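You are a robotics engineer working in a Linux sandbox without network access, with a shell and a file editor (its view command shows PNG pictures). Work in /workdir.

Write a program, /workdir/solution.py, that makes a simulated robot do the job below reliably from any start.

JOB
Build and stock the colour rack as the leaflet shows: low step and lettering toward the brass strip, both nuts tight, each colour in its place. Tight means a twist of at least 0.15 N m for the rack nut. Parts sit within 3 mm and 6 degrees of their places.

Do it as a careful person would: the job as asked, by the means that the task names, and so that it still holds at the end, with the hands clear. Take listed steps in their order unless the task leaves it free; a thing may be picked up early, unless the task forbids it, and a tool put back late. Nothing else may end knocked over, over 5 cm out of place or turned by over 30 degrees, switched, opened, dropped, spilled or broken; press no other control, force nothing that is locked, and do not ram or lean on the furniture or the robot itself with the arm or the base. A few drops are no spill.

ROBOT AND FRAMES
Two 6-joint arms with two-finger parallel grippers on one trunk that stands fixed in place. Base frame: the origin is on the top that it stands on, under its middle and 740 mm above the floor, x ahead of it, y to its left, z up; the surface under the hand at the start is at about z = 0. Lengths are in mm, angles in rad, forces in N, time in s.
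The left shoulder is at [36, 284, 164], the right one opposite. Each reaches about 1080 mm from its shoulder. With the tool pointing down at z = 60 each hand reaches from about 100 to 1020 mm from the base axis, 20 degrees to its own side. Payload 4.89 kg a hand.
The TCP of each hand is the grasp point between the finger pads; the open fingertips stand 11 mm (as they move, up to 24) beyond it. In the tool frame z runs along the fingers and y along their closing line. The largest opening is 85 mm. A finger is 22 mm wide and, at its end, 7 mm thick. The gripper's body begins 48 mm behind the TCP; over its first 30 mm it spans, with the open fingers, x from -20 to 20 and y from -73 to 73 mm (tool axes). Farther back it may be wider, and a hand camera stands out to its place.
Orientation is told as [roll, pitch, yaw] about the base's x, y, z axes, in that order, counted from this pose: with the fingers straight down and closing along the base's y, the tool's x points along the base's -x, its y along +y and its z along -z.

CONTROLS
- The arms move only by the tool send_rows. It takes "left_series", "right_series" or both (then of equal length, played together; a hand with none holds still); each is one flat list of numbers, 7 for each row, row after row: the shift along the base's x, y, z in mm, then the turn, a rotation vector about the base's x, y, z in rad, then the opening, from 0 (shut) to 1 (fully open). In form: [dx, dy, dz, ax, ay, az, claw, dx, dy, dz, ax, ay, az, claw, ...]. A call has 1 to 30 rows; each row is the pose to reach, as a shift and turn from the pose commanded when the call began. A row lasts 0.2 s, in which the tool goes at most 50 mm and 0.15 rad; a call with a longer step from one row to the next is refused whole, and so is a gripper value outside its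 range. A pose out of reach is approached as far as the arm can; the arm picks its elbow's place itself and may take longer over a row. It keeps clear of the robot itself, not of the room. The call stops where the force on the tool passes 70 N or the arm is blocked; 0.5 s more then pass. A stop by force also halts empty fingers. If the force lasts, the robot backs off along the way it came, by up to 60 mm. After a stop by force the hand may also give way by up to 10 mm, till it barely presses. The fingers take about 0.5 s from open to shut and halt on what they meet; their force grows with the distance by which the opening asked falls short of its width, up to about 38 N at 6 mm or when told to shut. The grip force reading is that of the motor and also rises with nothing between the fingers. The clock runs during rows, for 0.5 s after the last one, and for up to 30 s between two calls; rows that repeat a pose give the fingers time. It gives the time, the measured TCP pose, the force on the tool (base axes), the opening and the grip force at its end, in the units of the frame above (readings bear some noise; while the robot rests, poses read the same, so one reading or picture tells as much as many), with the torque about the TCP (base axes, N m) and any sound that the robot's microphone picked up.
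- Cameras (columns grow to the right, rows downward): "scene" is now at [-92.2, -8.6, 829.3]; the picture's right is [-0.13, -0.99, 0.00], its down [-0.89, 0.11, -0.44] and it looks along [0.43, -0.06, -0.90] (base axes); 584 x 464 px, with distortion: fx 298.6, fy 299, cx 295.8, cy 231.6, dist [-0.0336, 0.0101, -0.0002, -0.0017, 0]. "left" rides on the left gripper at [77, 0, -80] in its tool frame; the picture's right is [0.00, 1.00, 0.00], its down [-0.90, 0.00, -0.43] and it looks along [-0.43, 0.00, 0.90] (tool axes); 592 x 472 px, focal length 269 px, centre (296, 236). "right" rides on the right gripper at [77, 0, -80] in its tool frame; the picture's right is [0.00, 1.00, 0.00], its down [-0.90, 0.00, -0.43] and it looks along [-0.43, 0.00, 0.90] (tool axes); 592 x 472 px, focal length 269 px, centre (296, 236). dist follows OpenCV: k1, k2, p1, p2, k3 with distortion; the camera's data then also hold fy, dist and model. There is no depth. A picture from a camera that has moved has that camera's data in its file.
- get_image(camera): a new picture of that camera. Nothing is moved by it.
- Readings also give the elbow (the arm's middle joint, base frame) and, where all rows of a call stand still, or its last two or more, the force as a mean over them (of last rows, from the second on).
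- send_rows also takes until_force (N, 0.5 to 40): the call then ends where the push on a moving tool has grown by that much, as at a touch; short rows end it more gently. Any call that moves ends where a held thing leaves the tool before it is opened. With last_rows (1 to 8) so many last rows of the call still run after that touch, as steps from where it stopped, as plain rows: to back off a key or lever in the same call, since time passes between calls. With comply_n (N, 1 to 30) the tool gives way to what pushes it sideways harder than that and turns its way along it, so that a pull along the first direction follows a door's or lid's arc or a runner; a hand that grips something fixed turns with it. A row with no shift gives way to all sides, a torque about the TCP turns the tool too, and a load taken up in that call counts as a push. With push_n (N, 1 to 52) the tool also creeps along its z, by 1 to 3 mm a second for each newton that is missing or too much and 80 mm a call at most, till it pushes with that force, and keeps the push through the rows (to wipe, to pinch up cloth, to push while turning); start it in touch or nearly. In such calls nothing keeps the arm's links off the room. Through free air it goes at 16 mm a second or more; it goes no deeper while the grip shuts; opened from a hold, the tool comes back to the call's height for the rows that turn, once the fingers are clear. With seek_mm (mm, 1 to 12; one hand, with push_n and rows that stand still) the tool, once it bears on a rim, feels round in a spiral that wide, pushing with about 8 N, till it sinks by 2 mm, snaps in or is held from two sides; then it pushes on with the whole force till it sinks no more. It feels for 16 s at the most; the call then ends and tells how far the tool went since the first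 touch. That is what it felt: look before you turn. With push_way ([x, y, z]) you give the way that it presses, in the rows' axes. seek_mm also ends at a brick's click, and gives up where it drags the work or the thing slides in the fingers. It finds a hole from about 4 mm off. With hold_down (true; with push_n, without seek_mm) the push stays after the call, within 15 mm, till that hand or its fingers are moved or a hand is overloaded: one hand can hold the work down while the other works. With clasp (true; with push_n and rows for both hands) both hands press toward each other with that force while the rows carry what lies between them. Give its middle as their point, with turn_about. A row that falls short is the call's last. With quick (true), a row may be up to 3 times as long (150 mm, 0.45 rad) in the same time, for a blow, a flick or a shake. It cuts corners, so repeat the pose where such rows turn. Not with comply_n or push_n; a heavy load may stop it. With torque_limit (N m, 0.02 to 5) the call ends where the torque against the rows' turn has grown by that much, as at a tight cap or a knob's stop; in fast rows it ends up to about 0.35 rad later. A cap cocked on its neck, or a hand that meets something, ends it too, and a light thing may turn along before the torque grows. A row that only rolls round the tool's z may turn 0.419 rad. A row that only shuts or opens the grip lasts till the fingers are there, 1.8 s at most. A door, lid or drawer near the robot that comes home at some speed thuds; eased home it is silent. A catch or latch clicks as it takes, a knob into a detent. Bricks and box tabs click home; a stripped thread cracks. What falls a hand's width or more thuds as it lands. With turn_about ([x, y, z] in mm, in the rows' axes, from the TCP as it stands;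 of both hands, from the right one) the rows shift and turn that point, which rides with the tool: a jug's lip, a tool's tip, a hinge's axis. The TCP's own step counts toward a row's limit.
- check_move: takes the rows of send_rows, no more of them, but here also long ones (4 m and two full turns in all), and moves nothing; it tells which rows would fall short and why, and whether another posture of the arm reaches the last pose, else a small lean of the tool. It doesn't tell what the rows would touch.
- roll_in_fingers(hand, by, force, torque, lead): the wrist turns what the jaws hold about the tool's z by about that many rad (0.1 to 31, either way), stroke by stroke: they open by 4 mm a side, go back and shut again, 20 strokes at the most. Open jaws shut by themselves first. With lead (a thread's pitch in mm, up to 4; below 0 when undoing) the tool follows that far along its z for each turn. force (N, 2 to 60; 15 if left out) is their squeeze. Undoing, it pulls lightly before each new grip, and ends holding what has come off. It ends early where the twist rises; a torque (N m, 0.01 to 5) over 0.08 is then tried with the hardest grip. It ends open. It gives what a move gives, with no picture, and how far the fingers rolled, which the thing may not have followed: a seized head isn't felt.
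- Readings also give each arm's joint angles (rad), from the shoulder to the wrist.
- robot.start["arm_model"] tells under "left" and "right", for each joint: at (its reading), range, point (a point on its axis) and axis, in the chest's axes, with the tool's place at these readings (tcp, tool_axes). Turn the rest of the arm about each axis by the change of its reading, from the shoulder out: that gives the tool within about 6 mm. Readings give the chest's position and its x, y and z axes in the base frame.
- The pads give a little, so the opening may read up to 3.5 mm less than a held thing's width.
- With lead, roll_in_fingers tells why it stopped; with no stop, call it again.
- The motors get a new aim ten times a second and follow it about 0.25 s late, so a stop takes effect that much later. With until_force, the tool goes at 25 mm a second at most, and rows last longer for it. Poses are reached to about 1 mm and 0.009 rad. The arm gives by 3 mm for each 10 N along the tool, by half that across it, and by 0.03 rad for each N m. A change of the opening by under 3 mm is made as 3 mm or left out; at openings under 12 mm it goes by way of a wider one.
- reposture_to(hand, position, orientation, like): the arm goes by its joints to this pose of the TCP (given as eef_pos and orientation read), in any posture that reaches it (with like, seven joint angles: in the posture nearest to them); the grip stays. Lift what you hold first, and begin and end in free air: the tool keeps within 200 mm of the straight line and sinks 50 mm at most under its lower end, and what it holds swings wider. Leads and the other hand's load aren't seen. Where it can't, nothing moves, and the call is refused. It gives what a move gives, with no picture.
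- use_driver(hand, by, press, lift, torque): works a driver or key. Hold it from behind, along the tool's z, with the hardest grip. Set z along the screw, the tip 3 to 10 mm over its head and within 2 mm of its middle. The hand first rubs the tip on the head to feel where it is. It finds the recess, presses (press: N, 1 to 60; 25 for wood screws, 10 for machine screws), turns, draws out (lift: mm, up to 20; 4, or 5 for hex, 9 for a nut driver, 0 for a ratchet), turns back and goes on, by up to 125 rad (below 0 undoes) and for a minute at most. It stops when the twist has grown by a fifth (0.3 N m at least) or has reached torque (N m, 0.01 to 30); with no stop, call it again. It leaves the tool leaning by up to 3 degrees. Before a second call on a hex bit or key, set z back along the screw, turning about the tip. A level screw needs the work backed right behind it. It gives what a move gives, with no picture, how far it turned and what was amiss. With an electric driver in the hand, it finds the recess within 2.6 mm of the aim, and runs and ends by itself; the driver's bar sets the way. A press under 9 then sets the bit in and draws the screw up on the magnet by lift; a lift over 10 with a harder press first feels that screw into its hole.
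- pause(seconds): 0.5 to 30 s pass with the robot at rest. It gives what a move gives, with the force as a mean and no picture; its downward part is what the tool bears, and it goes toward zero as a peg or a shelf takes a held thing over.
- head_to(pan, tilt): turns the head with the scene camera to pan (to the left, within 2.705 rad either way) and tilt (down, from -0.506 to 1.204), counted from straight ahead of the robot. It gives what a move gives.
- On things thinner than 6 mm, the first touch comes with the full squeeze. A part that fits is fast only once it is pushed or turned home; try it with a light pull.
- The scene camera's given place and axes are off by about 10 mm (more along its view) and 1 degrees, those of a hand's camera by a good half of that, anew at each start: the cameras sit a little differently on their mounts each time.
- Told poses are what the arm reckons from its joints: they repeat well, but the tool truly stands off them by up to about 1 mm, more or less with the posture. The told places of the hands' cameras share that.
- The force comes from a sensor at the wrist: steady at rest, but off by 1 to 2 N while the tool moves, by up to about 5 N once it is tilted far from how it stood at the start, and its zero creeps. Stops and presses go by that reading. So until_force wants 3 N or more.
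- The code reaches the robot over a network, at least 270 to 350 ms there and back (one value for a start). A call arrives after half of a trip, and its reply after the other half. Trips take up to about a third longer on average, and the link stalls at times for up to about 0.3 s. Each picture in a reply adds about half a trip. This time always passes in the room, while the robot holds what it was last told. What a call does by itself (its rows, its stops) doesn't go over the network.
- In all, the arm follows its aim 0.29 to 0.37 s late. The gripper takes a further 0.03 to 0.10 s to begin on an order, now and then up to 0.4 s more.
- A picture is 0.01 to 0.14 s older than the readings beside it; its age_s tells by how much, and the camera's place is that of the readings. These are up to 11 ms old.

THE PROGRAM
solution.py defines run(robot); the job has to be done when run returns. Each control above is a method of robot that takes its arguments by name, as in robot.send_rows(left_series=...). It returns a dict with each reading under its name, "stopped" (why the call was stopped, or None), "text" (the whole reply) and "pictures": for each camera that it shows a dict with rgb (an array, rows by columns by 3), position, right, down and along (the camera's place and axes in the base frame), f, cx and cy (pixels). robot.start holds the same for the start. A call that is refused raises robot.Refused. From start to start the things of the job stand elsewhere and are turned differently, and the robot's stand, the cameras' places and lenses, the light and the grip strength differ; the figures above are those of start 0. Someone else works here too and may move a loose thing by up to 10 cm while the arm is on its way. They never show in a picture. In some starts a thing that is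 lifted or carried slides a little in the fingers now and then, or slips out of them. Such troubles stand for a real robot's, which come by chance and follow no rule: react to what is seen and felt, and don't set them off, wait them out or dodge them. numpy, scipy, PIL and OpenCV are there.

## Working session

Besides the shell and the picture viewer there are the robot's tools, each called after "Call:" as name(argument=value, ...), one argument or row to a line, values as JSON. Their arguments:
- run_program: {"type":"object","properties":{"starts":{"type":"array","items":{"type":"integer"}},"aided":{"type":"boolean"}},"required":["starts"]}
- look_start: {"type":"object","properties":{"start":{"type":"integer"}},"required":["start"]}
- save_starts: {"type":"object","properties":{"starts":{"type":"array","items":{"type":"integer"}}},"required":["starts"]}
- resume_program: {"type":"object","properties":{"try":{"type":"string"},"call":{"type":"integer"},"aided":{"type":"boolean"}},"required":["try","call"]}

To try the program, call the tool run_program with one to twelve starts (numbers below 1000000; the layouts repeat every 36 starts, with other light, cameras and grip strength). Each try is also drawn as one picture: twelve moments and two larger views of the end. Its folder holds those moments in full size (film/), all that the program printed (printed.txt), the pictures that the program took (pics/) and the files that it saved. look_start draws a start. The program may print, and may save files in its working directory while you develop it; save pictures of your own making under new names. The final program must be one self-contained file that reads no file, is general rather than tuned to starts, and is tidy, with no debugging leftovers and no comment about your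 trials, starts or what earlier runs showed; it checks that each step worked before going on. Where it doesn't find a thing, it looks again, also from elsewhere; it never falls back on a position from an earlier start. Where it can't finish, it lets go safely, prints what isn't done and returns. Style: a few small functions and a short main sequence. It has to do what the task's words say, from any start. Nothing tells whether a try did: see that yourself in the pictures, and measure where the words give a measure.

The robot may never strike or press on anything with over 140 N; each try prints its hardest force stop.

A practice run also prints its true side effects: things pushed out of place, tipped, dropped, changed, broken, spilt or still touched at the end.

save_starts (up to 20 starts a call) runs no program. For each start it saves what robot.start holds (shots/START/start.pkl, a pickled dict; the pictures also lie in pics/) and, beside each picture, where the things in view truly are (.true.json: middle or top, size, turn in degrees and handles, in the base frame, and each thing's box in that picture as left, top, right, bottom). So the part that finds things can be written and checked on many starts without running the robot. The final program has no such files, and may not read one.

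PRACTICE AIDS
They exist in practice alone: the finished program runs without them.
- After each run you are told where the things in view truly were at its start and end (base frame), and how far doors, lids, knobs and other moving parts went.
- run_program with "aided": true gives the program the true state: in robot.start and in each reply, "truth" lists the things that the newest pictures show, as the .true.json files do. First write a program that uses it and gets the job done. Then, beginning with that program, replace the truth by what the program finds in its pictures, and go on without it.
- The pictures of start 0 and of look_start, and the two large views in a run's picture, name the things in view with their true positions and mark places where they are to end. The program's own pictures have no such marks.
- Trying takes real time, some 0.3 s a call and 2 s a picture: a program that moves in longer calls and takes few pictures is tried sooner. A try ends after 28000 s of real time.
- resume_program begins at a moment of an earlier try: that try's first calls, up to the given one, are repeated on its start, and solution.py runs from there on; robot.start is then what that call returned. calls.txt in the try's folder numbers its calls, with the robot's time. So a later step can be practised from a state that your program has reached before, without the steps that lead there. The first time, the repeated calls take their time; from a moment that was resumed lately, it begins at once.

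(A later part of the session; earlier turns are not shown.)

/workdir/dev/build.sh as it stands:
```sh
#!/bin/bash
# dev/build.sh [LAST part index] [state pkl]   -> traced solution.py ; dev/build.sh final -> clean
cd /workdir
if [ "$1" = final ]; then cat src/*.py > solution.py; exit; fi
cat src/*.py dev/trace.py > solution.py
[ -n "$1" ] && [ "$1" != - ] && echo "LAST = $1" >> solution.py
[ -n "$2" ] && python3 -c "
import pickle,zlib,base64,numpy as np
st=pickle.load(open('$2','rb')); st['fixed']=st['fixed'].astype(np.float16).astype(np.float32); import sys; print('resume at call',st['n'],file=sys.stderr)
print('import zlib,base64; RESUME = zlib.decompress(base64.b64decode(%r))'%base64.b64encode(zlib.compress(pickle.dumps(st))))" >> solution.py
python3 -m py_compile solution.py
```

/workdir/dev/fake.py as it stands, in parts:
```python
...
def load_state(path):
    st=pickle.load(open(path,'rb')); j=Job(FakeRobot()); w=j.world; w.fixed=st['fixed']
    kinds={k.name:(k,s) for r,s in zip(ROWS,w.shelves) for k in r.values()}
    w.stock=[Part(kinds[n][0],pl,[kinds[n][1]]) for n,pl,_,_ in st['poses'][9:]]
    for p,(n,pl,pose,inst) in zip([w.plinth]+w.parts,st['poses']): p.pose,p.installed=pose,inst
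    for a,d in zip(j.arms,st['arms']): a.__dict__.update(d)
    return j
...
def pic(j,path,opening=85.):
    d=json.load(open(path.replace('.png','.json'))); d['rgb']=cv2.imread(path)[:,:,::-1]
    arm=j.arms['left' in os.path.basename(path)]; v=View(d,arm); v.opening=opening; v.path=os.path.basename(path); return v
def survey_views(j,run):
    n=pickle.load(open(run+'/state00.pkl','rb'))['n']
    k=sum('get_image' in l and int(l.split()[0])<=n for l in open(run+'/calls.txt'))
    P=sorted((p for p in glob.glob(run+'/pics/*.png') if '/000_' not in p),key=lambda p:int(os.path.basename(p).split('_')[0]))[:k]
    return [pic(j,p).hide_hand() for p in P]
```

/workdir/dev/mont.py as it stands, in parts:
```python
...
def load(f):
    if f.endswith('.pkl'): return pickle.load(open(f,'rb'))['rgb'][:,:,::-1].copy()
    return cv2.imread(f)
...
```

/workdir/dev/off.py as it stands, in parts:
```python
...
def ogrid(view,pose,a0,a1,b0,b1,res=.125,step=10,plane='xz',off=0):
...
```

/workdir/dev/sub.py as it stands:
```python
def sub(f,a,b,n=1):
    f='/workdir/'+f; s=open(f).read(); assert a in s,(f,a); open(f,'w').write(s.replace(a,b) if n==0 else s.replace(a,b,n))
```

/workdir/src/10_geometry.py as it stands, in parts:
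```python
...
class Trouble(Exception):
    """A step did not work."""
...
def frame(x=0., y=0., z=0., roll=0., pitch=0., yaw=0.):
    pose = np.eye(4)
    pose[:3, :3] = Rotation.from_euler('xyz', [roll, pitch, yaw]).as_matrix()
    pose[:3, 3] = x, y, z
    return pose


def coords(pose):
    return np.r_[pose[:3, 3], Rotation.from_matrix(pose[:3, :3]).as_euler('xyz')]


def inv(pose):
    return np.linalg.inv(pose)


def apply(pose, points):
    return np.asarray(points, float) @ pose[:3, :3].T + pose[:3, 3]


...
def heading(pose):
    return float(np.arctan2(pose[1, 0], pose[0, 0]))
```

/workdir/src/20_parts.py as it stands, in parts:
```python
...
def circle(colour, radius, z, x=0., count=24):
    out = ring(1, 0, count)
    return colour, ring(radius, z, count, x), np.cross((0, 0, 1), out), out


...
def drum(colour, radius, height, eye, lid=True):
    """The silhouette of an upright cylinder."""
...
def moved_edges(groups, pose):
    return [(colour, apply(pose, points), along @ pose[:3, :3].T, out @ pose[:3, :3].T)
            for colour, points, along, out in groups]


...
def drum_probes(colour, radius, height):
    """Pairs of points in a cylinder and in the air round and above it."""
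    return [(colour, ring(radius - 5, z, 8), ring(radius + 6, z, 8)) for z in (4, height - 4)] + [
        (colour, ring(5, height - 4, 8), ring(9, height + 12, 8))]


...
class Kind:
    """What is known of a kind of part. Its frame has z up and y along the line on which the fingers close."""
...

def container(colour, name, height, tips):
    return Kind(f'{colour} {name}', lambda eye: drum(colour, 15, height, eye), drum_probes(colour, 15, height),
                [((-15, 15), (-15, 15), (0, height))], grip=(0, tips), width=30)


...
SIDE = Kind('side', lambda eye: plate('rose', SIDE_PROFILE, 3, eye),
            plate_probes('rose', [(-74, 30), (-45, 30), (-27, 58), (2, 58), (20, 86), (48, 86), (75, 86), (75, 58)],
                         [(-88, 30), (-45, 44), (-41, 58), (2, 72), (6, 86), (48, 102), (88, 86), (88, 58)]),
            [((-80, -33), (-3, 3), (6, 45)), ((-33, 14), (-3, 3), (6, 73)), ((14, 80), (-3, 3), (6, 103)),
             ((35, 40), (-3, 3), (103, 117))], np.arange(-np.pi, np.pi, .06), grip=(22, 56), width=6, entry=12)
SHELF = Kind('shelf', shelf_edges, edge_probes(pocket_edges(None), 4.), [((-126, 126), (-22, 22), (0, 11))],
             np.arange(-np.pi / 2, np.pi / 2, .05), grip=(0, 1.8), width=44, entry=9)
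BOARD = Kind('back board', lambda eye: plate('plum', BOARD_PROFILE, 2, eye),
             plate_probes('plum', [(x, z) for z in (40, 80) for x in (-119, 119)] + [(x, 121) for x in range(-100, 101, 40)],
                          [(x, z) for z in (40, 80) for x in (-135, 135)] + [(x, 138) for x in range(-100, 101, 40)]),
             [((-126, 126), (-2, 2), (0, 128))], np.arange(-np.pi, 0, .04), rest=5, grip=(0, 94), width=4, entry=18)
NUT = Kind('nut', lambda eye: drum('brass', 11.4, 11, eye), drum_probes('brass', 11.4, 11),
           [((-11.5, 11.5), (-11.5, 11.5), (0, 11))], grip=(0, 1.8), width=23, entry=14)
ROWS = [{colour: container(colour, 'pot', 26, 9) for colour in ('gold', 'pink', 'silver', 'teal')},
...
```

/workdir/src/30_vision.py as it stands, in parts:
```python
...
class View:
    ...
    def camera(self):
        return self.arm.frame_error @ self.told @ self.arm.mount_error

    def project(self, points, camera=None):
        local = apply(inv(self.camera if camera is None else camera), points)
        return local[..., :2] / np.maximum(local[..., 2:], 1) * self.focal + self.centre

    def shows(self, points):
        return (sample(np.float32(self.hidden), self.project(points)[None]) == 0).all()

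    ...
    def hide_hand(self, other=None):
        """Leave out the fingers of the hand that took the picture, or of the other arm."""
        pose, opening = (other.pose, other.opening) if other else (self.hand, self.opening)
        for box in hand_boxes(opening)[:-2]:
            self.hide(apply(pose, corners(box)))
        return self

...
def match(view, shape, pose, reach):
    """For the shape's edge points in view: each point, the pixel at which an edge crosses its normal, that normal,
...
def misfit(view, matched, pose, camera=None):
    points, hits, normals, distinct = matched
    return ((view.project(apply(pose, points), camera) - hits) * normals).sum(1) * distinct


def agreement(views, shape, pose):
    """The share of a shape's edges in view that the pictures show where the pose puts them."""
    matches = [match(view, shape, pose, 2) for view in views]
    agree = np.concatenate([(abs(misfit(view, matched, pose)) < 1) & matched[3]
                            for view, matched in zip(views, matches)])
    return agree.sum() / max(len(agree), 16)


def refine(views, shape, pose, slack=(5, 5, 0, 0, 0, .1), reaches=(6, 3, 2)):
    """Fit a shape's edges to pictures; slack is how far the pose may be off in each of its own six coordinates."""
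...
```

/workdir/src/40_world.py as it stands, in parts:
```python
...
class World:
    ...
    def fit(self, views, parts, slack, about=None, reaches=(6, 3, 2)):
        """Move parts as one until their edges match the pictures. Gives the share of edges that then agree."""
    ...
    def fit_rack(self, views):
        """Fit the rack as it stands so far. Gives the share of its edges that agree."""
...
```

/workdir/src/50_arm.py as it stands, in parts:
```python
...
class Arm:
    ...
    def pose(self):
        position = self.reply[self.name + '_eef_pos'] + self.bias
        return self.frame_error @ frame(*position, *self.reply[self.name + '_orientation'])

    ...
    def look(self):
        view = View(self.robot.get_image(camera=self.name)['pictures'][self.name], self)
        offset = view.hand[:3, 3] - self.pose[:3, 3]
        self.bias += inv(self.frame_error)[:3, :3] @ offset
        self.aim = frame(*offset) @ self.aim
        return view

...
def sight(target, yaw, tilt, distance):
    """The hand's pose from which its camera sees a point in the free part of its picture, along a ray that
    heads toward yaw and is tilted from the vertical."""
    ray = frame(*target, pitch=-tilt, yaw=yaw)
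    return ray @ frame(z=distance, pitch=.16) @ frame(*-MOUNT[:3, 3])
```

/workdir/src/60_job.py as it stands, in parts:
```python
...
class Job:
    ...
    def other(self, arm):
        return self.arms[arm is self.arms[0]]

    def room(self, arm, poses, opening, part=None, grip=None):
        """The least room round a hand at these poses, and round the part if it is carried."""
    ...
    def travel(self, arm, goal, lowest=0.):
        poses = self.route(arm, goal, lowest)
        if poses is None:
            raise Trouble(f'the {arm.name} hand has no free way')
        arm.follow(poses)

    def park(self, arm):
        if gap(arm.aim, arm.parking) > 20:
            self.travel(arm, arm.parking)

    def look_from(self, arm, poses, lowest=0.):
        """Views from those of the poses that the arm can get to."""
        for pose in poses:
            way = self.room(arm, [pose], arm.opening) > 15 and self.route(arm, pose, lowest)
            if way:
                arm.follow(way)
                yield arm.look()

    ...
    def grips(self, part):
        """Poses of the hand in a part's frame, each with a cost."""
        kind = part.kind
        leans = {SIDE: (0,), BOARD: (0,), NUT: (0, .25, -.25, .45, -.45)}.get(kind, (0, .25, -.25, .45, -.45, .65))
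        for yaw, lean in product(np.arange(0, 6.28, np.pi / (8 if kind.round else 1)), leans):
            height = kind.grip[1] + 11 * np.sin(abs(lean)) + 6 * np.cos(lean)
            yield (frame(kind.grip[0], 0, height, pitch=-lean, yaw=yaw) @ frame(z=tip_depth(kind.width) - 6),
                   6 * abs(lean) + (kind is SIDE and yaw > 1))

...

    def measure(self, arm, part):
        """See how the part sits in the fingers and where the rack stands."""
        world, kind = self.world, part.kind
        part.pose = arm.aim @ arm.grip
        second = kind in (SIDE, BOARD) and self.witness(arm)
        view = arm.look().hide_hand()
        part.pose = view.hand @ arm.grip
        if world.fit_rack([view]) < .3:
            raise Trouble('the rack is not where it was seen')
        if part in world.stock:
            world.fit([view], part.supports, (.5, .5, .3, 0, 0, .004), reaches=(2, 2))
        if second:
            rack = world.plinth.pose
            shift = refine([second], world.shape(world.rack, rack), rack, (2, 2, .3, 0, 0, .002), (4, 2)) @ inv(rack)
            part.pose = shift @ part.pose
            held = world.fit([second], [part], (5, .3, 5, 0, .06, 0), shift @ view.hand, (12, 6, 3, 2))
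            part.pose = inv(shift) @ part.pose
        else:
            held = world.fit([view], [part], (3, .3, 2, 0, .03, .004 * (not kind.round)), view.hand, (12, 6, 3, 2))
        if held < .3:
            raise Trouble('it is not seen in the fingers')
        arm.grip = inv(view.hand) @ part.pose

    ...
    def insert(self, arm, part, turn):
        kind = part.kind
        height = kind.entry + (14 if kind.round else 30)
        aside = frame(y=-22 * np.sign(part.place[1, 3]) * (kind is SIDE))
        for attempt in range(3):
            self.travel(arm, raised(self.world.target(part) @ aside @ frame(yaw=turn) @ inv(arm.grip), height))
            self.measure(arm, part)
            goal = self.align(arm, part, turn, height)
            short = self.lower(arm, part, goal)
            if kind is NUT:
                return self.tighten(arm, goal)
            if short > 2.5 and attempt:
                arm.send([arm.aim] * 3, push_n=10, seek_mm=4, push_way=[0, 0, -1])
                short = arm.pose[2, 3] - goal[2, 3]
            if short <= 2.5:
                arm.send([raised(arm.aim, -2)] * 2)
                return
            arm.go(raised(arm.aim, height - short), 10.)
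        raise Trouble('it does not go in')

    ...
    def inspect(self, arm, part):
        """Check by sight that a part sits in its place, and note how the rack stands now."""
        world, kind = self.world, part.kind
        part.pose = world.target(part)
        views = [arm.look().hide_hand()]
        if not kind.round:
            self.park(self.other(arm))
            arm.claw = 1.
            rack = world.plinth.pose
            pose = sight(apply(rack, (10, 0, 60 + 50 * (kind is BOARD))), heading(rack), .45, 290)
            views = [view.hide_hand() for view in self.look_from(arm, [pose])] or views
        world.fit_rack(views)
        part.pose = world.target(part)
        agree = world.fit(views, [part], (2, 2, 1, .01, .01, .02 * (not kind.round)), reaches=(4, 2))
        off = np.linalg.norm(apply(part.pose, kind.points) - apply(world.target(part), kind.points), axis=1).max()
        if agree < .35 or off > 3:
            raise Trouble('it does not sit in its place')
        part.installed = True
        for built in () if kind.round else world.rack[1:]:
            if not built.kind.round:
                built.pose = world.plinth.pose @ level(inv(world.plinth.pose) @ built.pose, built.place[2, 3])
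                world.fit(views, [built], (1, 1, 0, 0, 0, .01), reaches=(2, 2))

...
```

```bash
cd /workdir; cat runs/013_start1/log.txt | cut -c1-200 | tail -48; echo; cat runs/013_start4/log.txt | cut -c1-900 | sed -n '/part 2 /,$p'
```

```text
[72 131s] survey plinth(399,-186) side(335,74) side(332,22) shelf(367,-366) shelf(379,-604) shelf(310,-443) nut(193,-94) nut(140,233) back(598,-448) red(409,140) orange(477,229) green(158,90) blue(362
[72 131s] ==== part 0 side
[75 149s]  plan left hand [354.48  21.55  80.7    0.     0.    -0.04] turn 0.00
[76 149s]    fit fit_loose side left agree 0.73 [-1.28 -0.07  0.  ] [ 0.  0. -6.]
[78 152s]    fit fit_loose side left agree 0.76 [0.47 0.2  0.  ] [0. 0. 2.]
[81 157s]    fit fit_loose side left agree 0.71 [0.3  0.28 0.  ] [0. 0. 2.]
[83 162s]  picked, opening 6.0 F [0.2, -0.1, -1.4]
[90 174s]    fit fit_rack plinth left agree 0.95 [0.21 0.31 0.83] [-1. -0.  1.]
[90 174s]    fit measure side right agree 0.76 [ 0.16  1.03 -1.03] [-0. -1. -0.]
[94 182s]    send_rows {'until_force': 4} z 90.8 F [0.4, 0.6, -0.9] open 6.0 stopped in row 10 (left hand): the force on the tool changed by as much as was asked; the  {} 
[94 182s]  lower: short 6.1 F [0.4, 0.6, -0.9]
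[99 186s]    fit fit_rack plinth left agree 0.94 [0.14 0.02 0.98] [-0. -0.  1.]
[99 186s]    fit measure side right agree 0.73 [-0.23  0.03  0.29] [-0.  2.  0.]
[105 197s]    send_rows {'until_force': 4} z 92.3 F [0.1, 0.5, -0.8] open 6.0 stopped in row 8 (left hand): the force on the tool changed by as much as was asked; the c {} 
[105 197s]  lower: short 7.7 F [0.1, 0.5, -0.8]
[106 206s]    send_rows {'push_n': 10, 'seek_mm': 4, 'push_way': [0, 0, -1]} z 83.3 F [0.4, 0.9, 0.5] open 6.0 stopped in row 3 (left hand): it sank and bears again, or is held from two sides; the com
[116 224s]    fit fit_rack plinth left agree 1.00 [-0.73 -0.42  0.08] [-0. -0. -1.]
[116 224s]    fit inspect side left agree 0.88 [-0.08  0.24 -0.59] [-0.  1. -1.]
[116 224s]    fit inspect side left agree 0.88 [-0.15 -0.21  0.  ] [0. 0. 0.]
[116 224s]  seated [-0.23  0.03  0.    0.    0.   -0.1 ]
[116 224s] ==== part 1 side
[124 257s]  plan right hand [357.12  72.88  80.7    0.     0.    -0.05] turn 0.00
[125 257s]    fit fit_loose side right agree 0.70 [-0.84  0.23  0.  ] [ 0.  0. -0.]
[127 259s]    fit fit_loose side right agree 0.67 [ 0.51 -0.05  0.  ] [0. 0. 4.]
[130 265s]    fit fit_loose side right agree 0.56 [-0.23  0.09  0.  ] [ 0.  0. -1.]
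[132 269s]  picked, opening 6.0 F [0.0, 0.4, -0.7]
[140 290s]    fit fit_rack plinth right agree 0.80 [-0.1   0.56  0.94] [-1. -1. -0.]
[140 290s]    fit measure side left agree 0.79 [-0.01 -0.05  1.1 ] [-0.  2. -0.]
[146 302s]    send_rows {'until_force': 4} z 83.3 F [-0.2, 0.3, 0.5] open 6.0 stopped in row 12 (right hand): the force on the tool changed by as much as was asked; the {} 
[146 302s]  lower: short 0.8 F [-0.2, 0.3, 0.5]
[157 327s]    fit fit_rack plinth right agree 0.93 [-0.03 -0.58 -0.33] [-0.  2.  1.]
[157 327s]    fit inspect side right agree 0.89 [ 0.76 -0.16 -0.06] [-0. -1.  0.]
[157 327s]    fit inspect side right agree 0.89 [0.08 0.02 0.  ] [0. 0. 0.]
[157 327s]    fit inspect side right agree 0.88 [-0.05  0.04 -0.  ] [-0.  0. -0.]
[157 327s]  seated [ 0.71 -0.12  0.   -0.    0.    0.01]
[157 327s] ==== part 2 shelf
[160 334s]  plan right hand [ 379.54 -604.73   24.09    0.      0.     -0.83] turn 0.00
[161 334s]    fit fit_loose shelf right agree 0.89 [-1.4   0.51  0.  ] [0. 0. 1.]
[163 336s]    fit fit_loose shelf right agree 0.72 [ 0.26 -0.04  0.  ] [ 0.  0. -0.]
[166 340s]    fit fit_loose shelf right agree 0.56 [ 0.34 -0.01  0.  ] [0. 0. 2.]
[168 344s]  picked, opening 44.0 F [-0.4, 0.4, -1.0]
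[171 351s]    fit fit_rack plinth right agree 0.06 [0.   1.3  0.13] [ 0.  0. -0.]
[171 351s] !! measure the rack is not where it was seen

[155 307s] ==== part 2 shelf
[158 314s]  plan right hand [ 304.23 -620.86   24.09    0.      0.      0.01] turn 0.00
[159 314s]    fit fit_loose shelf right agree 0.95 [-0.12  1.35  0.  ] [ 0.  0. 16.]
[161 316s]    fit fit_loose shelf right agree 0.80 [ 0.21 -0.12  0.  ] [0. 0. 0.]
[164 319s]    fit fit_loose shelf right agree 0.70 [0.19 0.22 0.  ] [0. 0. 1.]
[166 323s]  picked, opening 44.1 F [0.1, 0.0, -1.3]
[169 330s]    fit fit_rack plinth right agree 0.81 [-0.14 -0.12 -0.01] [ 0.  0. -0.]
[169 330s]    fit measure shelf right agree 0.98 [-0.51  0.02  0.87] [ 0. -4. -0.]
[173 337s]    send_rows {'until_force': 4} z 62.5 F [0.4, -0.4, 1.0] open 44.1 stopped in row 10 (right hand): the force on the tool changed by as much as was asked; the {} 
[173 337s]  lower: short 1.1 F [0.4, -0.4, 1.0]
[180 348s]    fit fit_rack plinth right agree 0.88 [-0.12  0.17 -0.17] [1. 1. 0.]
[180 348s]    fit inspect shelf right agree 0.98 [0.84 0.43 0.66] [-22.   1.  -2.]
[180 348s]    fit inspect side right agree 0.89 [-0.13  0.06  0.  ] [ 0.  0. -3.]
[180 348s]    fit inspect side right agree 0.85 [-0.08  0.   -0.  ] [-0.  0. -0.]
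[180 348s]    fit inspect shelf right agree 0.94 [0.02 0.04 0.  ] [-0.  0.  0.]
[180 348s]  seated [ 0.59 -0.34  0.   -0.    0.    0.02]
[180 348s] ==== part 3 shelf
[183 353s]  plan right hand [ 318.84 -358.86   24.09    0.      0.     -0.03] turn 0.00
[184 353s]    fit fit_loose shelf right agree 0.99 [0.18 0.47 0.  ] [0. 0. 2.]
[186 355s]    fit fit_loose shelf right agree 0.82 [ 0.01 -0.18  0.  ] [ 0.  0. -0.]
[189 359s]    fit fit_loose shelf right agree 0.62 [0.41 0.26 0.  ] [0. 0. 1.]
[191 362s]  picked, opening 44.1 F [0.4, -0.2, -1.0]
[194 368s]    fit fit_rack plinth right agree 0.96 [ 0.17 -0.33  0.73] [1. 1. 1.]
[194 368s]    fit measure shelf right agree 0.95 [-0.92  0.05  1.04] [-0.  1.  1.]
[200 378s]    send_rows {'until_force': 4} z 89.9 F [0.4, -0.1, 1.1] open 44.1 stopped in row 10 (right hand): the force on the tool changed by as much as was asked; the {} 
[200 378s]  lower: short -0.2 F [0.4, -0.1, 1.1]
[207 388s]    fit fit_rack plinth right agree 0.92 [-0.1   0.16  0.21] [ 0.  2. -1.]
[207 388s]    fit inspect shelf right agree 0.89 [0.46 0.42 0.53] [-3. -0. -2.]
[207 388s]    fit inspect side right agree 0.86 [ 0.07 -0.11 -0.  ] [0. 0. 1.]
[207 388s]    fit inspect side right agree 0.85 [-0.09  0.12  0.  ] [ 0.  0. -1.]
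[207 388s]    fit inspect shelf right agree 0.94 [0.01 0.05 0.  ] [ 0.  0. -0.]
[207 388s]    fit inspect shelf right agree 0.89 [ 0.01 -0.22  0.  ] [ 0.  0. -0.]
[207 388s]  seated [ 0.25 -0.5   0.    0.    0.   -0.  ]
[207 388s] ==== part 4 shelf
[208 388s]    no: right hand would fall short: row 8 (row 8: the arm would meet the robot's body; short by 20.0 mm and 0.0 rad; 
[209 388s]    no: right hand would fall short: row 7 (row 7: the arm would meet the robot's body; short by 20.0 mm and 0.0 rad; 
[212 395s]  plan right hand [ 284.61 -513.26   26.11   -0.      0.25   -0.08] turn 0.00
[213 395s]    fit fit_loose shelf right agree 0.97 [-0.02  0.54  0.  ] [0. 0. 6.]
[215 397s]    fit fit_loose shelf right agree 0.78 [0.02 0.29 0.  ] [0. 0. 0.]
[218 401s]    fit fit_loose shelf right agree 0.80 [-0.21 -0.39  0.  ] [0. 0. 0.]
[220 404s]  picked, opening 44.1 F [-0.1, 1.2, -1.0]
[223 410s]    fit fit_rack plinth right agree 0.96 [0.28 0.18 0.67] [ 1.  0. -1.]
[223 410s]    fit measure shelf right agree 0.94 [-0.65  0.03  1.61] [-0.  3. -1.]
[233 426s]    send_rows {'until_force': 4} z 119.3 F [0.3, 0.2, 1.5] open 44.1 stopped in row 10 (right hand): the force on the tool changed by as much as was asked; the {} 
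[233 426s]  lower: short 0.4 F [0.3, 0.2, 1.5]
[240 436s]    fit fit_rack plinth right agree 0.92 [-0.43 -0.34  0.48] [-0.  1.  1.]
[240 436s]    fit inspect shelf right agree 1.00 [0.84 0.47 0.31] [-5. -0. -3.]
[240 436s]    fit inspect side right agree 0.87 [-0.18 -0.27  0.  ] [0. 0. 0.]
[240 436s]    fit inspect side right agree 0.82 [-0.08  0.11  0.  ] [ 0.  0. -0.]
[240 436s]    fit inspect shelf right agree 0.95 [ 0.01 -0.04  0.  ] [ 0.  0. -0.]
[240 436s]    fit inspect shelf right agree 0.89 [0.01 0.04 0.  ] [ 0.  0. -1.]
[240 436s]    fit inspect shelf right agree 1.00 [ 0.   -0.16  0.  ] [ 0.  0. -0.]
[240 436s]  seated [ 0.58 -0.38  0.    0.    0.   -0.21]
[240 436s] ==== part 5 nut
[243 443s]  plan right hand [276.62 124.85  28.19   0.    -0.25   0.  ] turn 0.00
[244 443s]    fit fit_loose nut right agree 0.67 [2.58 0.75 0.  ] [0. 0. 0.]
[246 445s]    fit fit_loose nut right agree 0.67 [-0.39 -0.28  0.  ] [0. 0. 0.]
[249 448s]    fit fit_loose nut right agree 0.59 [ 2.65 -0.04  0.  ] [0. 0. 0.]
[250 451s] !! pick it is not where it was seen
[256 459s] find nut True [281.25 125.73   0.     0.     0.     0.  ]
[259 467s]  plan right hand [276.69 125.73  28.19   0.    -0.25   0.  ] turn 0.00
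[260 467s]    fit fit_loose nut right agree 0.63 [ 2.43 -0.68  0.  ] [0. 0. 0.]
[262 469s]    fit fit_loose nut right agree 0.54 [1.44 0.37 0.  ] [0. 0. 0.]
[265 473s]    fit fit_loose nut right agree 0.59 [ 0.52 -0.13  0.  ] [0. 0. 0.]
[267 477s]  picked, opening 22.6 F [0.2, -1.2, -0.2]
[270 480s]    fit fit_rack plinth right agree 0.92 [0.23 0.16 0.53] [-0. -5.  0.]
[270 480s]    fit measure nut right agree 1.00 [ 4.46  0.09 -3.4 ] [ 0. -0.  0.]
[272 485s]    send_rows {'until_force': 4} z 147.1 F [-0.2, -1.1, 1.2] open 22.6 stopped in row 8 (right hand): the force on the tool changed by as much as was asked; the  {} 
[272 485s]  lower: short 10.1 F [-0.2, -1.1, 1.2]
[273 505s]    roll_in_fingers {'hand': 'right', 'by': 25, 'force': 20, 'torque': 0.22, 'lead': 0.8} z 143.7 F [-0.4, -0.7, 0.2] open 0.0 the grip shut on nothing {'heard': 'thud', 'fingers rolled': 2.094, 'strokes': 2} heard: thud | fingers rolled: 2.094 | strokes: 2 | stopped: the grip shut on nothing
[276 508s]    fit fit_rack plinth right agree 0.86 [-0.16  0.    0.57] [ 0. -1.  0.]
[276 508s]    fit inspect nut right agree 0.00 [ 0. -0. -0.] [ 0.  0. -0.]
[276 508s] !! inspect it does not sit in its place
```

```bash
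cd /workdir/runs; python3 ../dev/mont.py 013_start1/f0090_fit_rack_plinth.jpg 013_start1/f0171_fit_rack_plinth.jpg 013_start4/f0169_fit_rack_plinth.jpg 013_start4/f0169_measure_shelf.jpg 013_start4/f0249_fit_loose_nut.jpg 013_start4/f0270_measure_nut.jpg -o /tmp/m.png -s 0.55 -c 3
```

```text
(no output)
```

View /tmp/m.png

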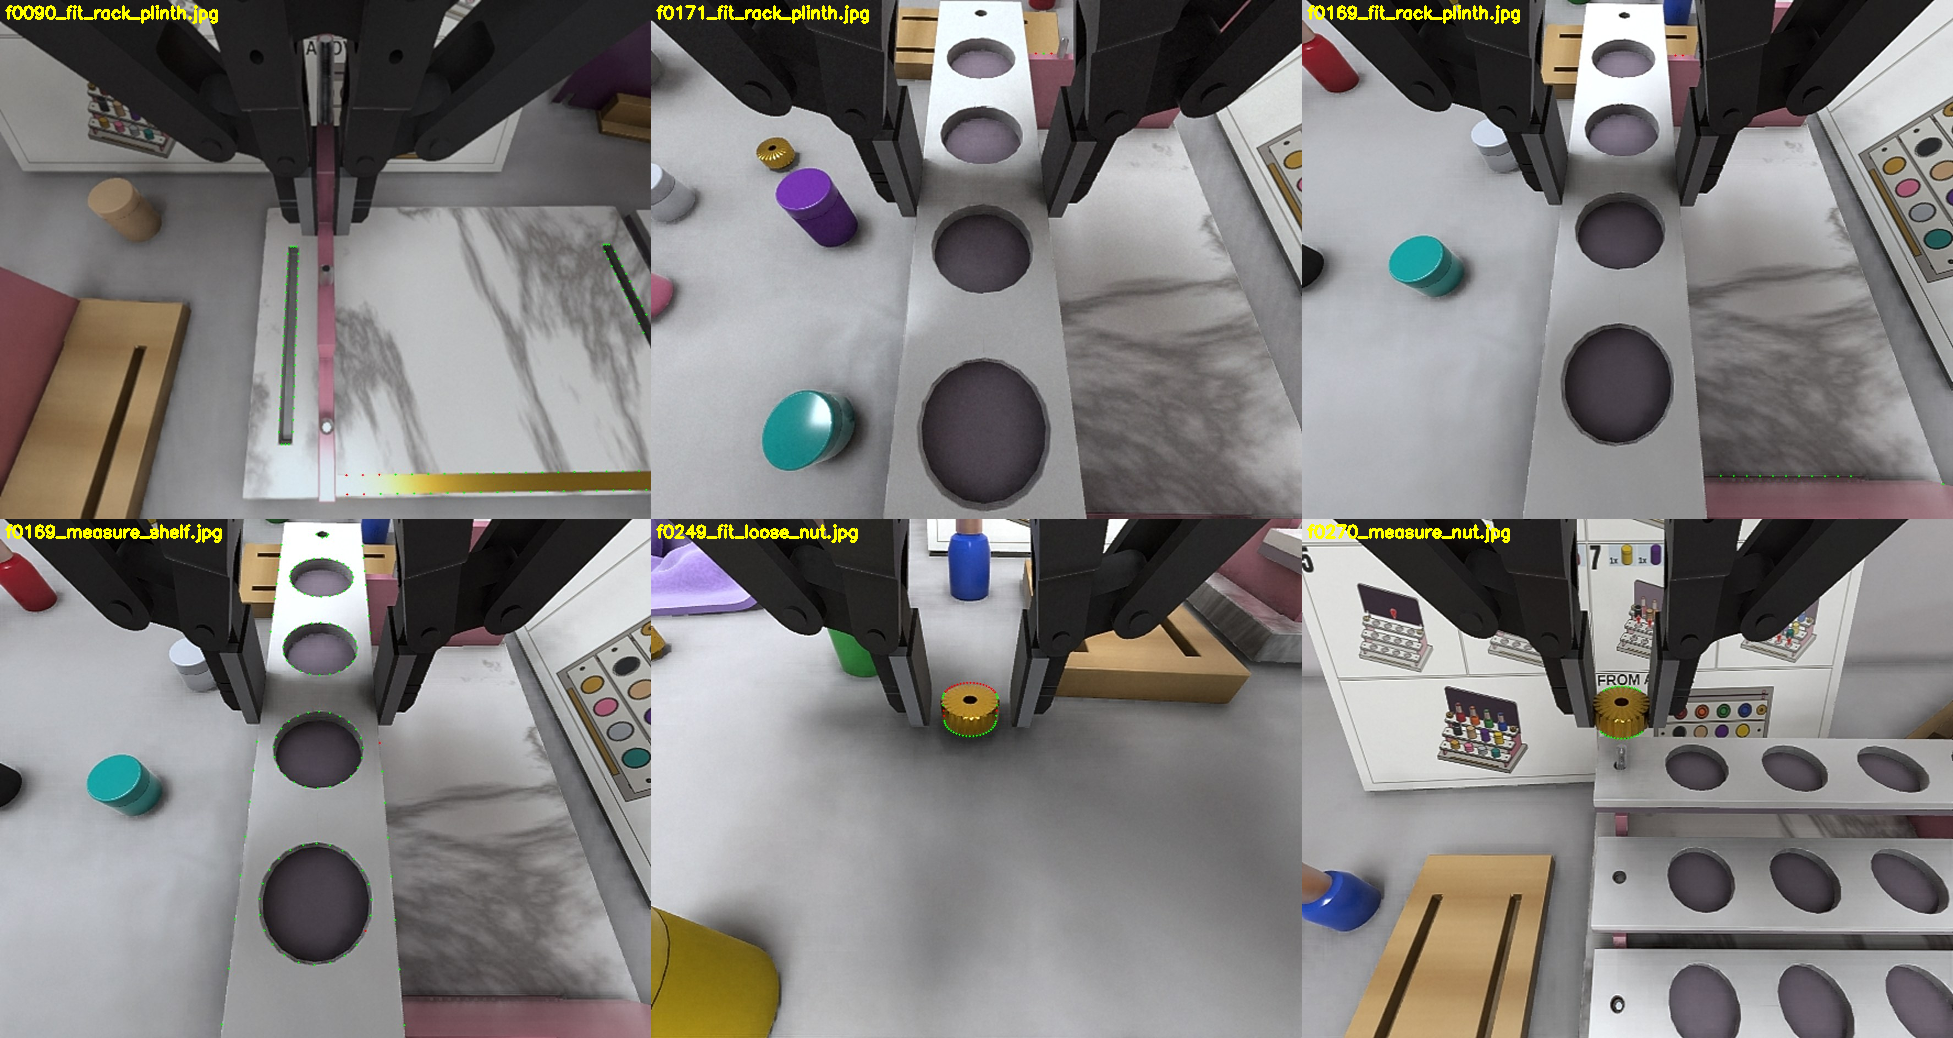

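```bash
cd /workdir; ls runs/013_start4/pics/*.png | tail -14 | xargs -n1 basename | tr '\n' ' '; python3 - <<'E'
exec(open('dev/fake.py').read())
run='runs/013_start4'
j=load_state(run+'/state05.pkl'); w=j.world
P=sorted(glob.glob(run+'/pics/*.png'))[-10:]
V=[pic(j,p,34) for p in P]
nut=frame(284.5,126)
use=[V[0],V[1],V[2],V[3],V[4],V[5],V[6],V[7]]
hole=lambda z,r: (lambda eye:[circle('dark',r,z,0,16)])
for z in (9,10,11):
    p=refine(use[5:8],hole(z,2.8),nut,(5,5,0,0,0,0),(8,4,2))
    print(z,coords(p),[coords(refine([v],hole(z,2.8),p,(5,5,0,0,0,0),(3,2)))[:2] for v in use])
p=refine(use,hole(10,2.8),p,(5,5,3,0,0,0),(3,2)); print(coords(p))
p[2,3]=0
ims=[ogrid(v,p,-20,20,-20,20,.1,5,'xy',z) for v,z in((use[7],10),(use[7],0),(use[5],10),(use[5],0))]
cv2.imwrite('/tmp/m.png',np.hstack(ims))
E
```

```text
255_right.png 260_right.png 275_right.png 278_right.png 282_right.png 285_right.png 288_right.png 292_right.png 295_right.png 299_right.png 302_right.png 305_right.png 310_right.png 317_right.png 9 [285.957 125.435   0.      0.      0.      0.   ] [array([283.868, 125.452]), array([285.805, 125.316]), array([287.537, 125.314]), array([281.606, 126.761]), array([287.89 , 127.696]), array([283.75 , 124.965]), array([285.888, 125.446]), array([287.092, 125.332])]
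10 [284.856 125.409   0.      0.      0.      0.   ] [array([283.225, 125.44 ]), array([284.67 , 125.302]), array([286.1  , 125.284]), array([281.648, 126.442]), array([280.447, 126.251]), array([283.102, 124.957]), array([284.768, 125.422]), array([285.684, 125.314])]
11 [283.769 125.38    0.      0.      0.      0.   ] [array([282.583, 125.424]), array([283.532, 125.29 ]), array([284.664, 125.258]), array([281.668, 126.234]), array([280.877, 125.935]), array([282.456, 124.95 ]), array([283.649, 125.399]), array([284.275, 125.301])]
[281.131 125.255   3.259   0.      0.      0.   ]
```

View /tmp/m.png

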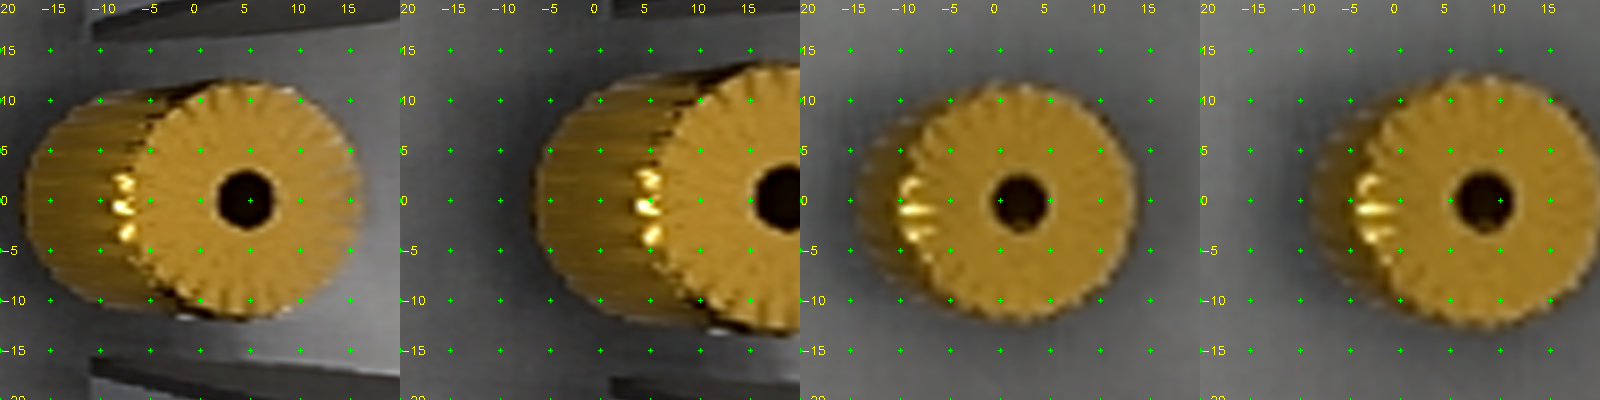

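```bash
cd /workdir; python3 - <<'E'
import json,glob
seen={}
for f in glob.glob('shots/*/pics/*.true.json')+glob.glob('start0/pics/*.true.json'):
    d=json.load(open(f)); d=d if isinstance(d,list) else d.get('things',d)
    for t in d:
        seen.setdefault(t['name'],[]).append((f.split('/')[1],t))
for k,v in seen.items(): print(k,len(v),{a:b for a,b in v[0][1].items() if a!='box'})
print(sorted({(int(s),tuple(t['centre'])) for k,v in seen.items() if 'nut' in k for s,t in v if s.isdigit()}))
E
python3 - <<'E'
import cv2,numpy as np
ims=[cv2.imread('/workdir/runs/013_start4/pics/%s'%n)[::-1,::-1] for n in('305_right.png','310_right.png')]
cv2.imwrite('/tmp/m.png',np.hstack([cv2.resize(im[120:260,230:360],None,fx=5,fy=5,interpolation=cv2.INTER_CUBIC) for im in ims]))
E
```

```text
marble plinth 72 {'name': 'marble plinth', 'centre': [378.0, -111.0, 9.0], 'size': [270.0, 180.0, 18.0], 'yaw': -94.0, 'tilt': 0, 'foot_top_z': [0.0, 18.0]}
stepped side 144 {'name': 'stepped side', 'centre': [344.0, 124.0, 62.0], 'size': [6.0, 160.0, 111.0], 'yaw': -88.0, 'tilt': 0, 'foot_top_z': [6.0, 117.0]}
rack shelf 213 {'name': 'rack shelf', 'centre': [313.0, -310.0, 6.0], 'size': [252.0, 44.0, 11.0], 'yaw': 8.0, 'tilt': 0, 'foot_top_z': [0.0, 11.0]}
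back board 72 {'name': 'back board', 'centre': [558.0, -404.0, 69.0], 'size': [252.0, 4.0, 128.0], 'yaw': -74.0, 'tilt': 2, 'foot_top_z': [5.0, 133.0]}
gold glitter pot 72 {'name': 'gold glitter pot', 'centre': [177.0, -217.0, 13.0], 'size': [30.0, 30.0, 26.0], 'yaw': 174.0, 'tilt': 0, 'foot_top_z': [0.0, 26.0]}
pink glitter pot 69 {'name': 'pink glitter pot', 'centre': [397.0, -545.0, 13.0], 'size': [30.0, 30.0, 26.0], 'yaw': -24.0, 'tilt': 0, 'foot_top_z': [0.0, 26.0]}
silver glitter pot 72 {'name': 'silver glitter pot', 'centre': [113.0, -6.0, 13.0], 'size': [30.0, 30.0, 26.0], 'yaw': 0.0, 'tilt': 0, 'foot_top_z': [0.0, 26.0]}
teal glitter pot 72 {'name': 'teal glitter pot', 'centre': [148.0, -163.0, 13.0], 'size': [30.0, 30.0, 26.0], 'yaw': -18.0, 'tilt': 0, 'foot_top_z': [0.0, 26.0]}
black powder jar 72 {'name': 'black powder jar', 'centre': [252.0, 203.0, 21.0], 'size': [30.0, 30.0, 42.0], 'yaw': 135.0, 'tilt': 0, 'foot_top_z': [0.0, 42.0]}
beige powder jar 66 {'name': 'beige powder jar', 'centre': [115.0, 178.0, 21.0], 'size': [30.0, 30.0, 42.0], 'yaw': -99.0, 'tilt': 0, 'foot_top_z': [0.0, 42.0]}
purple powder jar 72 {'name': 'purple powder jar', 'centre': [119.0, 264.0, 21.0], 'size': [30.0, 30.0, 42.0], 'yaw': -59.0, 'tilt': 0, 'foot_top_z': [0.0, 42.0]}
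yellow powder jar 69 {'name': 'yellow powder jar', 'centre': [229.0, -53.0, 21.0], 'size': [30.0, 30.0, 42.0], 'yaw': -146.0, 'tilt': 0, 'foot_top_z': [0.0, 42.0]}
red lacquer bottle 69 {'name': 'red lacquer bottle', 'centre': [328.0, 347.0, 34.0], 'size': [30.0, 30.0, 68.0], 'yaw': 161.0, 'tilt': 0, 'foot_top_z': [0.0, 68.0]}
orange lacquer bottle 15 {'name': 'orange lacquer bottle', 'centre': [489.0, 425.0, 34.0], 'size': [30.0, 30.0, 68.0], 'yaw': -71.0, 'tilt': 0, 'foot_top_z': [0.0, 68.0]}
green lacquer bottle 3 {'name': 'green lacquer bottle', 'centre': [366.0, 238.0, 34.0], 'size': [30.0, 30.0, 68.0], 'yaw': -168.0, 'tilt': 0, 'foot_top_z': [0.0, 68.0]}
[]
```

View /tmp/m.png

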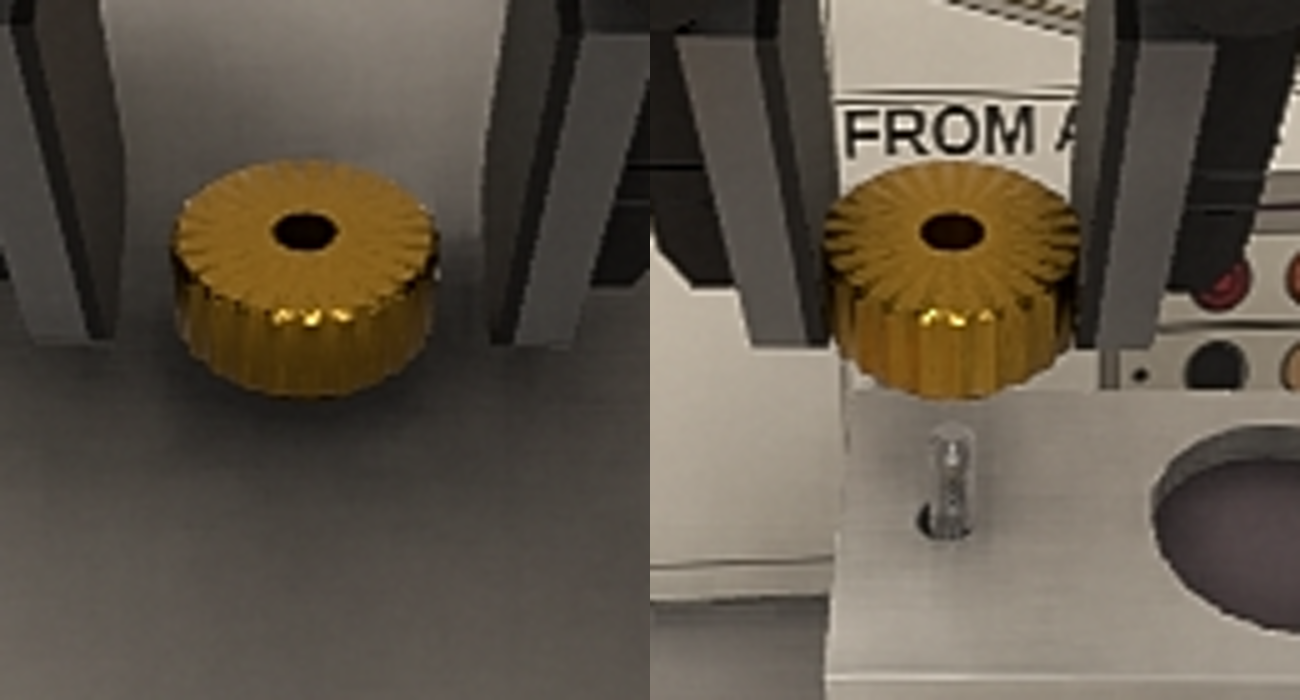

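```bash
cd /workdir; python3 - <<'E'
exec(open('dev/fake.py').read())
run='runs/013_start4'
j=load_state(run+'/state05.pkl'); w=j.world
P=sorted(glob.glob(run+'/pics/*.png'))[-10:]
V=[pic(j,p,34) for p in P][:8]
def shape(r,z0,z1,rt):
    def f(eye):
        g=moved_edges(drum('brass',r,z1-z0,eye-(0,0,z0)),frame(z=z0))
        return g+[circle('dark',rt,z1,0,16)]
    return f
x=np.array([281.1,125.3,11.2,3,13.2,2.8])
for it in range(3):
    M=[match(v,shape(*x[2:]),frame(*x[:2]),2) for v in V]
    def res(y):
        out=[]
        for v,(pts,h,n,d) in zip(V,M):
            q=pts.copy(); rad=np.hypot(q[:,0],q[:,1]); q[:,:2]*=np.where(rad>5,y[2]/x[2],y[5]/x[5])[:,None]
            q[:,2]=y[3]+(q[:,2]-x[3])/(x[4]-x[3])*(y[4]-y[3]); out.append(misfit(v,(q,h,n,d),frame(*y[:2])))
        return np.concatenate(out)
    x=least_squares(res,x,loss='cauchy',f_scale=.4).x; print(x,[round(agreement([v],shape(*x[2:]),frame(*x[:2])),2) for v in V])
# low views of nuts
ims=[]
for run in('runs/013_start4','runs/013_start1','runs/012_start3'):
    j=load_state(run+'/state01.pkl')
    for p in sorted(glob.glob(run+'/pics/*.png'))[3:]:
        v=pic(j,p)
        for nut in j.world.nuts:
            c=nut.pose[:3,3]+(0,0,6); d=v.camera[:3,3]-c; el=np.arcsin(d[2]/np.linalg.norm(d))
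            if el<.5 and v.shows(c[None]) and np.linalg.norm(d)<450 and apply(inv(v.camera),c)[2]>0:
                u=v.project(c).round().astype(int)
                if 20<u[0]<570 and 20<u[1]<450:
                    im=cv2.imread(p)[u[1]-16:u[1]+16,u[0]-20:u[0]+20][::-1,::-1]; ims.append((el,cv2.resize(im,None,fx=8,fy=8,interpolation=cv2.INTER_CUBIC))); 
ims.sort(key=lambda a:a[0]); print([round(a[0],2) for a in ims]); cv2.imwrite('/tmp/m.png',np.hstack([a[1] for a in ims[:5]]))
E
```

```text
[281.208 125.285  11.069   4.006  13.122   2.681] [np.float64(0.97), np.float64(1.0), np.float64(0.97), np.float64(0.87), np.float64(0.84), np.float64(0.96), np.float64(0.99), np.float64(0.96)]
[281.206 125.271  11.082   4.099  13.119   2.676] [np.float64(0.96), np.float64(0.99), np.float64(0.97), np.float64(0.86), np.float64(0.84), np.float64(0.96), np.float64(0.97), np.float64(0.97)]
[281.205 125.269  11.083   4.103  13.12    2.676] [np.float64(0.94), np.float64(1.0), np.float64(0.99), np.float64(0.87), np.float64(0.84), np.float64(0.96), np.float64(0.97), np.float64(0.97)]
[np.float64(0.45), np.float64(0.47)]
```

View /tmp/m.png

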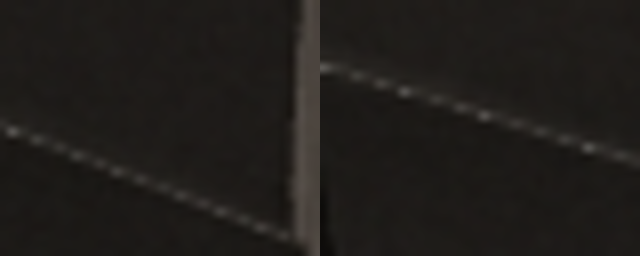

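```bash
cd /workdir
python3 - <<'E'
exec(open('dev/sub.py').read())
sub('src/20_parts.py','''NUT = Kind('nut', lambda eye: drum('brass', 11.4, 11, eye), drum_probes('brass', 11.4, 11),
           [((-11.5, 11.5), (-11.5, 11.5), (0, 11))], grip=(0, 1.8), width=23, entry=14)''','''NUT = Kind('nut', nut_edges, drum_probes('brass', 11.1, 13), [((-11.5, 11.5), (-11.5, 11.5), (0, 13))],
           grip=(0, 3.5), width=22.6, entry=14)''')
sub('src/20_parts.py','''def container(''','''def nut_edges(eye):
    return moved_edges(drum('brass', 11.1, 9, eye - (0, 0, 4.1)), frame(z=4.1)) + [circle('dark', 2.7, 13.1, count=16)]


def container(''')
sub('src/20_parts.py','width=6, entry=12)','width=6, entry=10)')
sub('src/60_job.py',"{SIDE: (0,), BOARD: (0,), NUT: (0, .25, -.25, .45, -.45)}.get(kind, (0, .25, -.25, .45, -.45, .65))","(0,) if kind in (SIDE, BOARD, NUT) else (0, .25, -.25, .45, -.45, .65)")
sub('src/60_job.py','''        if world.fit_rack([view]) < .3:
''','''        if kind is not SHELF and world.fit_rack([view]) < .3:
''')
sub('src/60_job.py','''            held = world.fit([second], [part], (5, .3, 5, 0, .06, 0), shift @ view.hand, (12, 6, 3, 2))
            part.pose = inv(shift) @ part.pose
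        else:
            held = world.fit([view], [part], (3, .3, 2, 0, .03, .004 * (not kind.round)), view.hand, (12, 6, 3, 2))
''','''            held = world.fit([second], [part], (5, .3, 5, 0, .06, 0), shift @ view.hand, (12, 6, 3, 2))
            part.pose = inv(shift) @ part.pose
            part.pose = part.pose @ frame(y=-(inv(view.hand @ arm.grip) @ part.pose)[1, 3])
        else:
            slack = (3, .3, .4, 0, .02, 0) if kind.round else (3, .3, 2, 0, .03, .004)
            held = world.fit([view], [part], slack, view.hand, (12, 6, 3, 2))
''')
sub('src/60_job.py','''        for attempt in range(3):
            self.travel(''','''        for attempt in range(3):
            if kind is SHELF:
                self.view_rack(arm)
            self.travel(''')
sub('src/60_job.py','''        views = [arm.look().hide_hand()]
        if not kind.round:
            self.park(self.other(arm))
            arm.claw = 1.
            rack = world.plinth.pose
            pose = sight(apply(rack, (10, 0, 60 + 50 * (kind is BOARD))), heading(rack), .45, 290)
            views = [view.hide_hand() for view in self.look_from(arm, [pose])] or views
        world.fit_rack(views)
''','''        if kind.round:
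            views = [arm.look().hide_hand()]
            world.fit_rack(views)
        else:
            arm.claw = 1.
            views = self.view_rack(arm)
''')
sub('src/60_job.py','''    def measure(self''','''    def view_rack(self, arm):
        """Look at the whole rack from its front and note how it stands. Gives the view."""
        self.park(self.other(arm))
        rack = self.world.plinth.pose
        poses = [sight(apply(rack, (10, 0, 60)), heading(rack), tilt, distance)
                 for tilt, distance in ((.45, 290), (.3, 320), (.15, 350))]
        for view in self.look_from(arm, poses):
            if arm.load:
                arm.load.pose = view.hand @ arm.grip
            if self.world.fit_rack([view.hide_hand()]) > .5:
                return [view]
        raise Trouble('the rack is not where it was seen')

    def measure(self''')
sub('src/60_job.py',"way = self.room(arm, [pose], arm.opening) > 15 and","way = self.room(arm, [pose], arm.opening, arm.load, arm.grip) > 15 and")
E
dev/build.sh 8 runs/013_start4/state05.pkl
```

```text
resume at call 240
```

Call:
resume_program(
  try="runs/013_start4",
  call=240,
)

```text
start 4: the program ran to its end; ended at 812 s after 86 calls; force stops 0; side effects: cr sign is still touched; picture: runs/014_start4/film.png
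truly, at the start (base frame, mm): marble plinth middle [417.0, -168.0, 9.0], turned -94.0 degrees; stepped side middle [385.0, 70.0, 62.0], turned -93.0 degrees; stepped side middle [382.0, 18.0, 62.0], turned -93.0 degrees; rack shelf middle [319.0, -359.0, 6.0], turned -2.0 degrees; rack shelf middle [304.0, -620.0, 6.0], turned 1.0 degrees; rack shelf middle [281.0, -513.0, 6.0], turned -4.0 degrees; back board middle [594.0, -447.0, 69.0], turned -59.0 degrees; gold glitter pot middle [460.0, -432.0, 13.0], turned 39.0 degrees; pink glitter pot middle [121.0, -220.0, 13.0], turned 70.0 degrees; silver glitter pot middle [276.0, -65.0, 13.0], turned 35.0 degrees; teal glitter pot middle [247.0, -165.0, 13.0], turned -54.0 degrees; black powder jar middle [157.0, -157.0, 21.0], turned 141.0 degrees; beige powder jar middle [135.0, 98.0, 21.0], turned 164.0 degrees; purple powder jar middle [417.0, 187.0, 21.0], turned 43.0 degrees; yellow powder jar middle [183.0, 180.0, 21.0], turned -66.0 degrees; red lacquer bottle middle [117.0, 35.0, 34.0], turned -30.0 degrees
truly, at the end (base frame, mm): marble plinth middle [417.0, -168.0, 9.0], turned -94.0 degrees; stepped side middle [413.0, -281.0, 64.0], turned -94.0 degrees; stepped side middle [427.0, -54.0, 64.0], turned -94.0 degrees; rack shelf middle [411.0, -167.0, 72.0], turned 87.0 degrees; rack shelf middle [364.0, -164.0, 44.0], turned 87.0 degrees; rack shelf middle [457.0, -170.0, 100.0], turned 86.0 degrees; back board middle [491.0, -173.0, 187.0], turned -93.0 degrees; gold glitter pot middle [460.0, -432.0, 13.0], turned 39.0 degrees; pink glitter pot middle [121.0, -220.0, 13.0], turned 70.0 degrees; silver glitter pot middle [276.0, -65.0, 13.0], turned 35.0 degrees; teal glitter pot middle [247.0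, -165.0, 13.0], turned -54.0 degrees; black powder jar middle [157.0, -157.0, 21.0], turned 141.0 degrees; beige powder jar middle [135.0, 98.0, 21.0], turned 164.0 degrees; purple powder jar middle [417.0, 187.0, 21.0], turned 43.0 degrees; yellow powder jar middle [183.0, 180.0, 21.0], turned -66.0 degrees; red lacquer bottle middle [117.0, 35.0, 34.0], turned -30.0 degrees
Not done: the right hand did not arrive: out of reach
```

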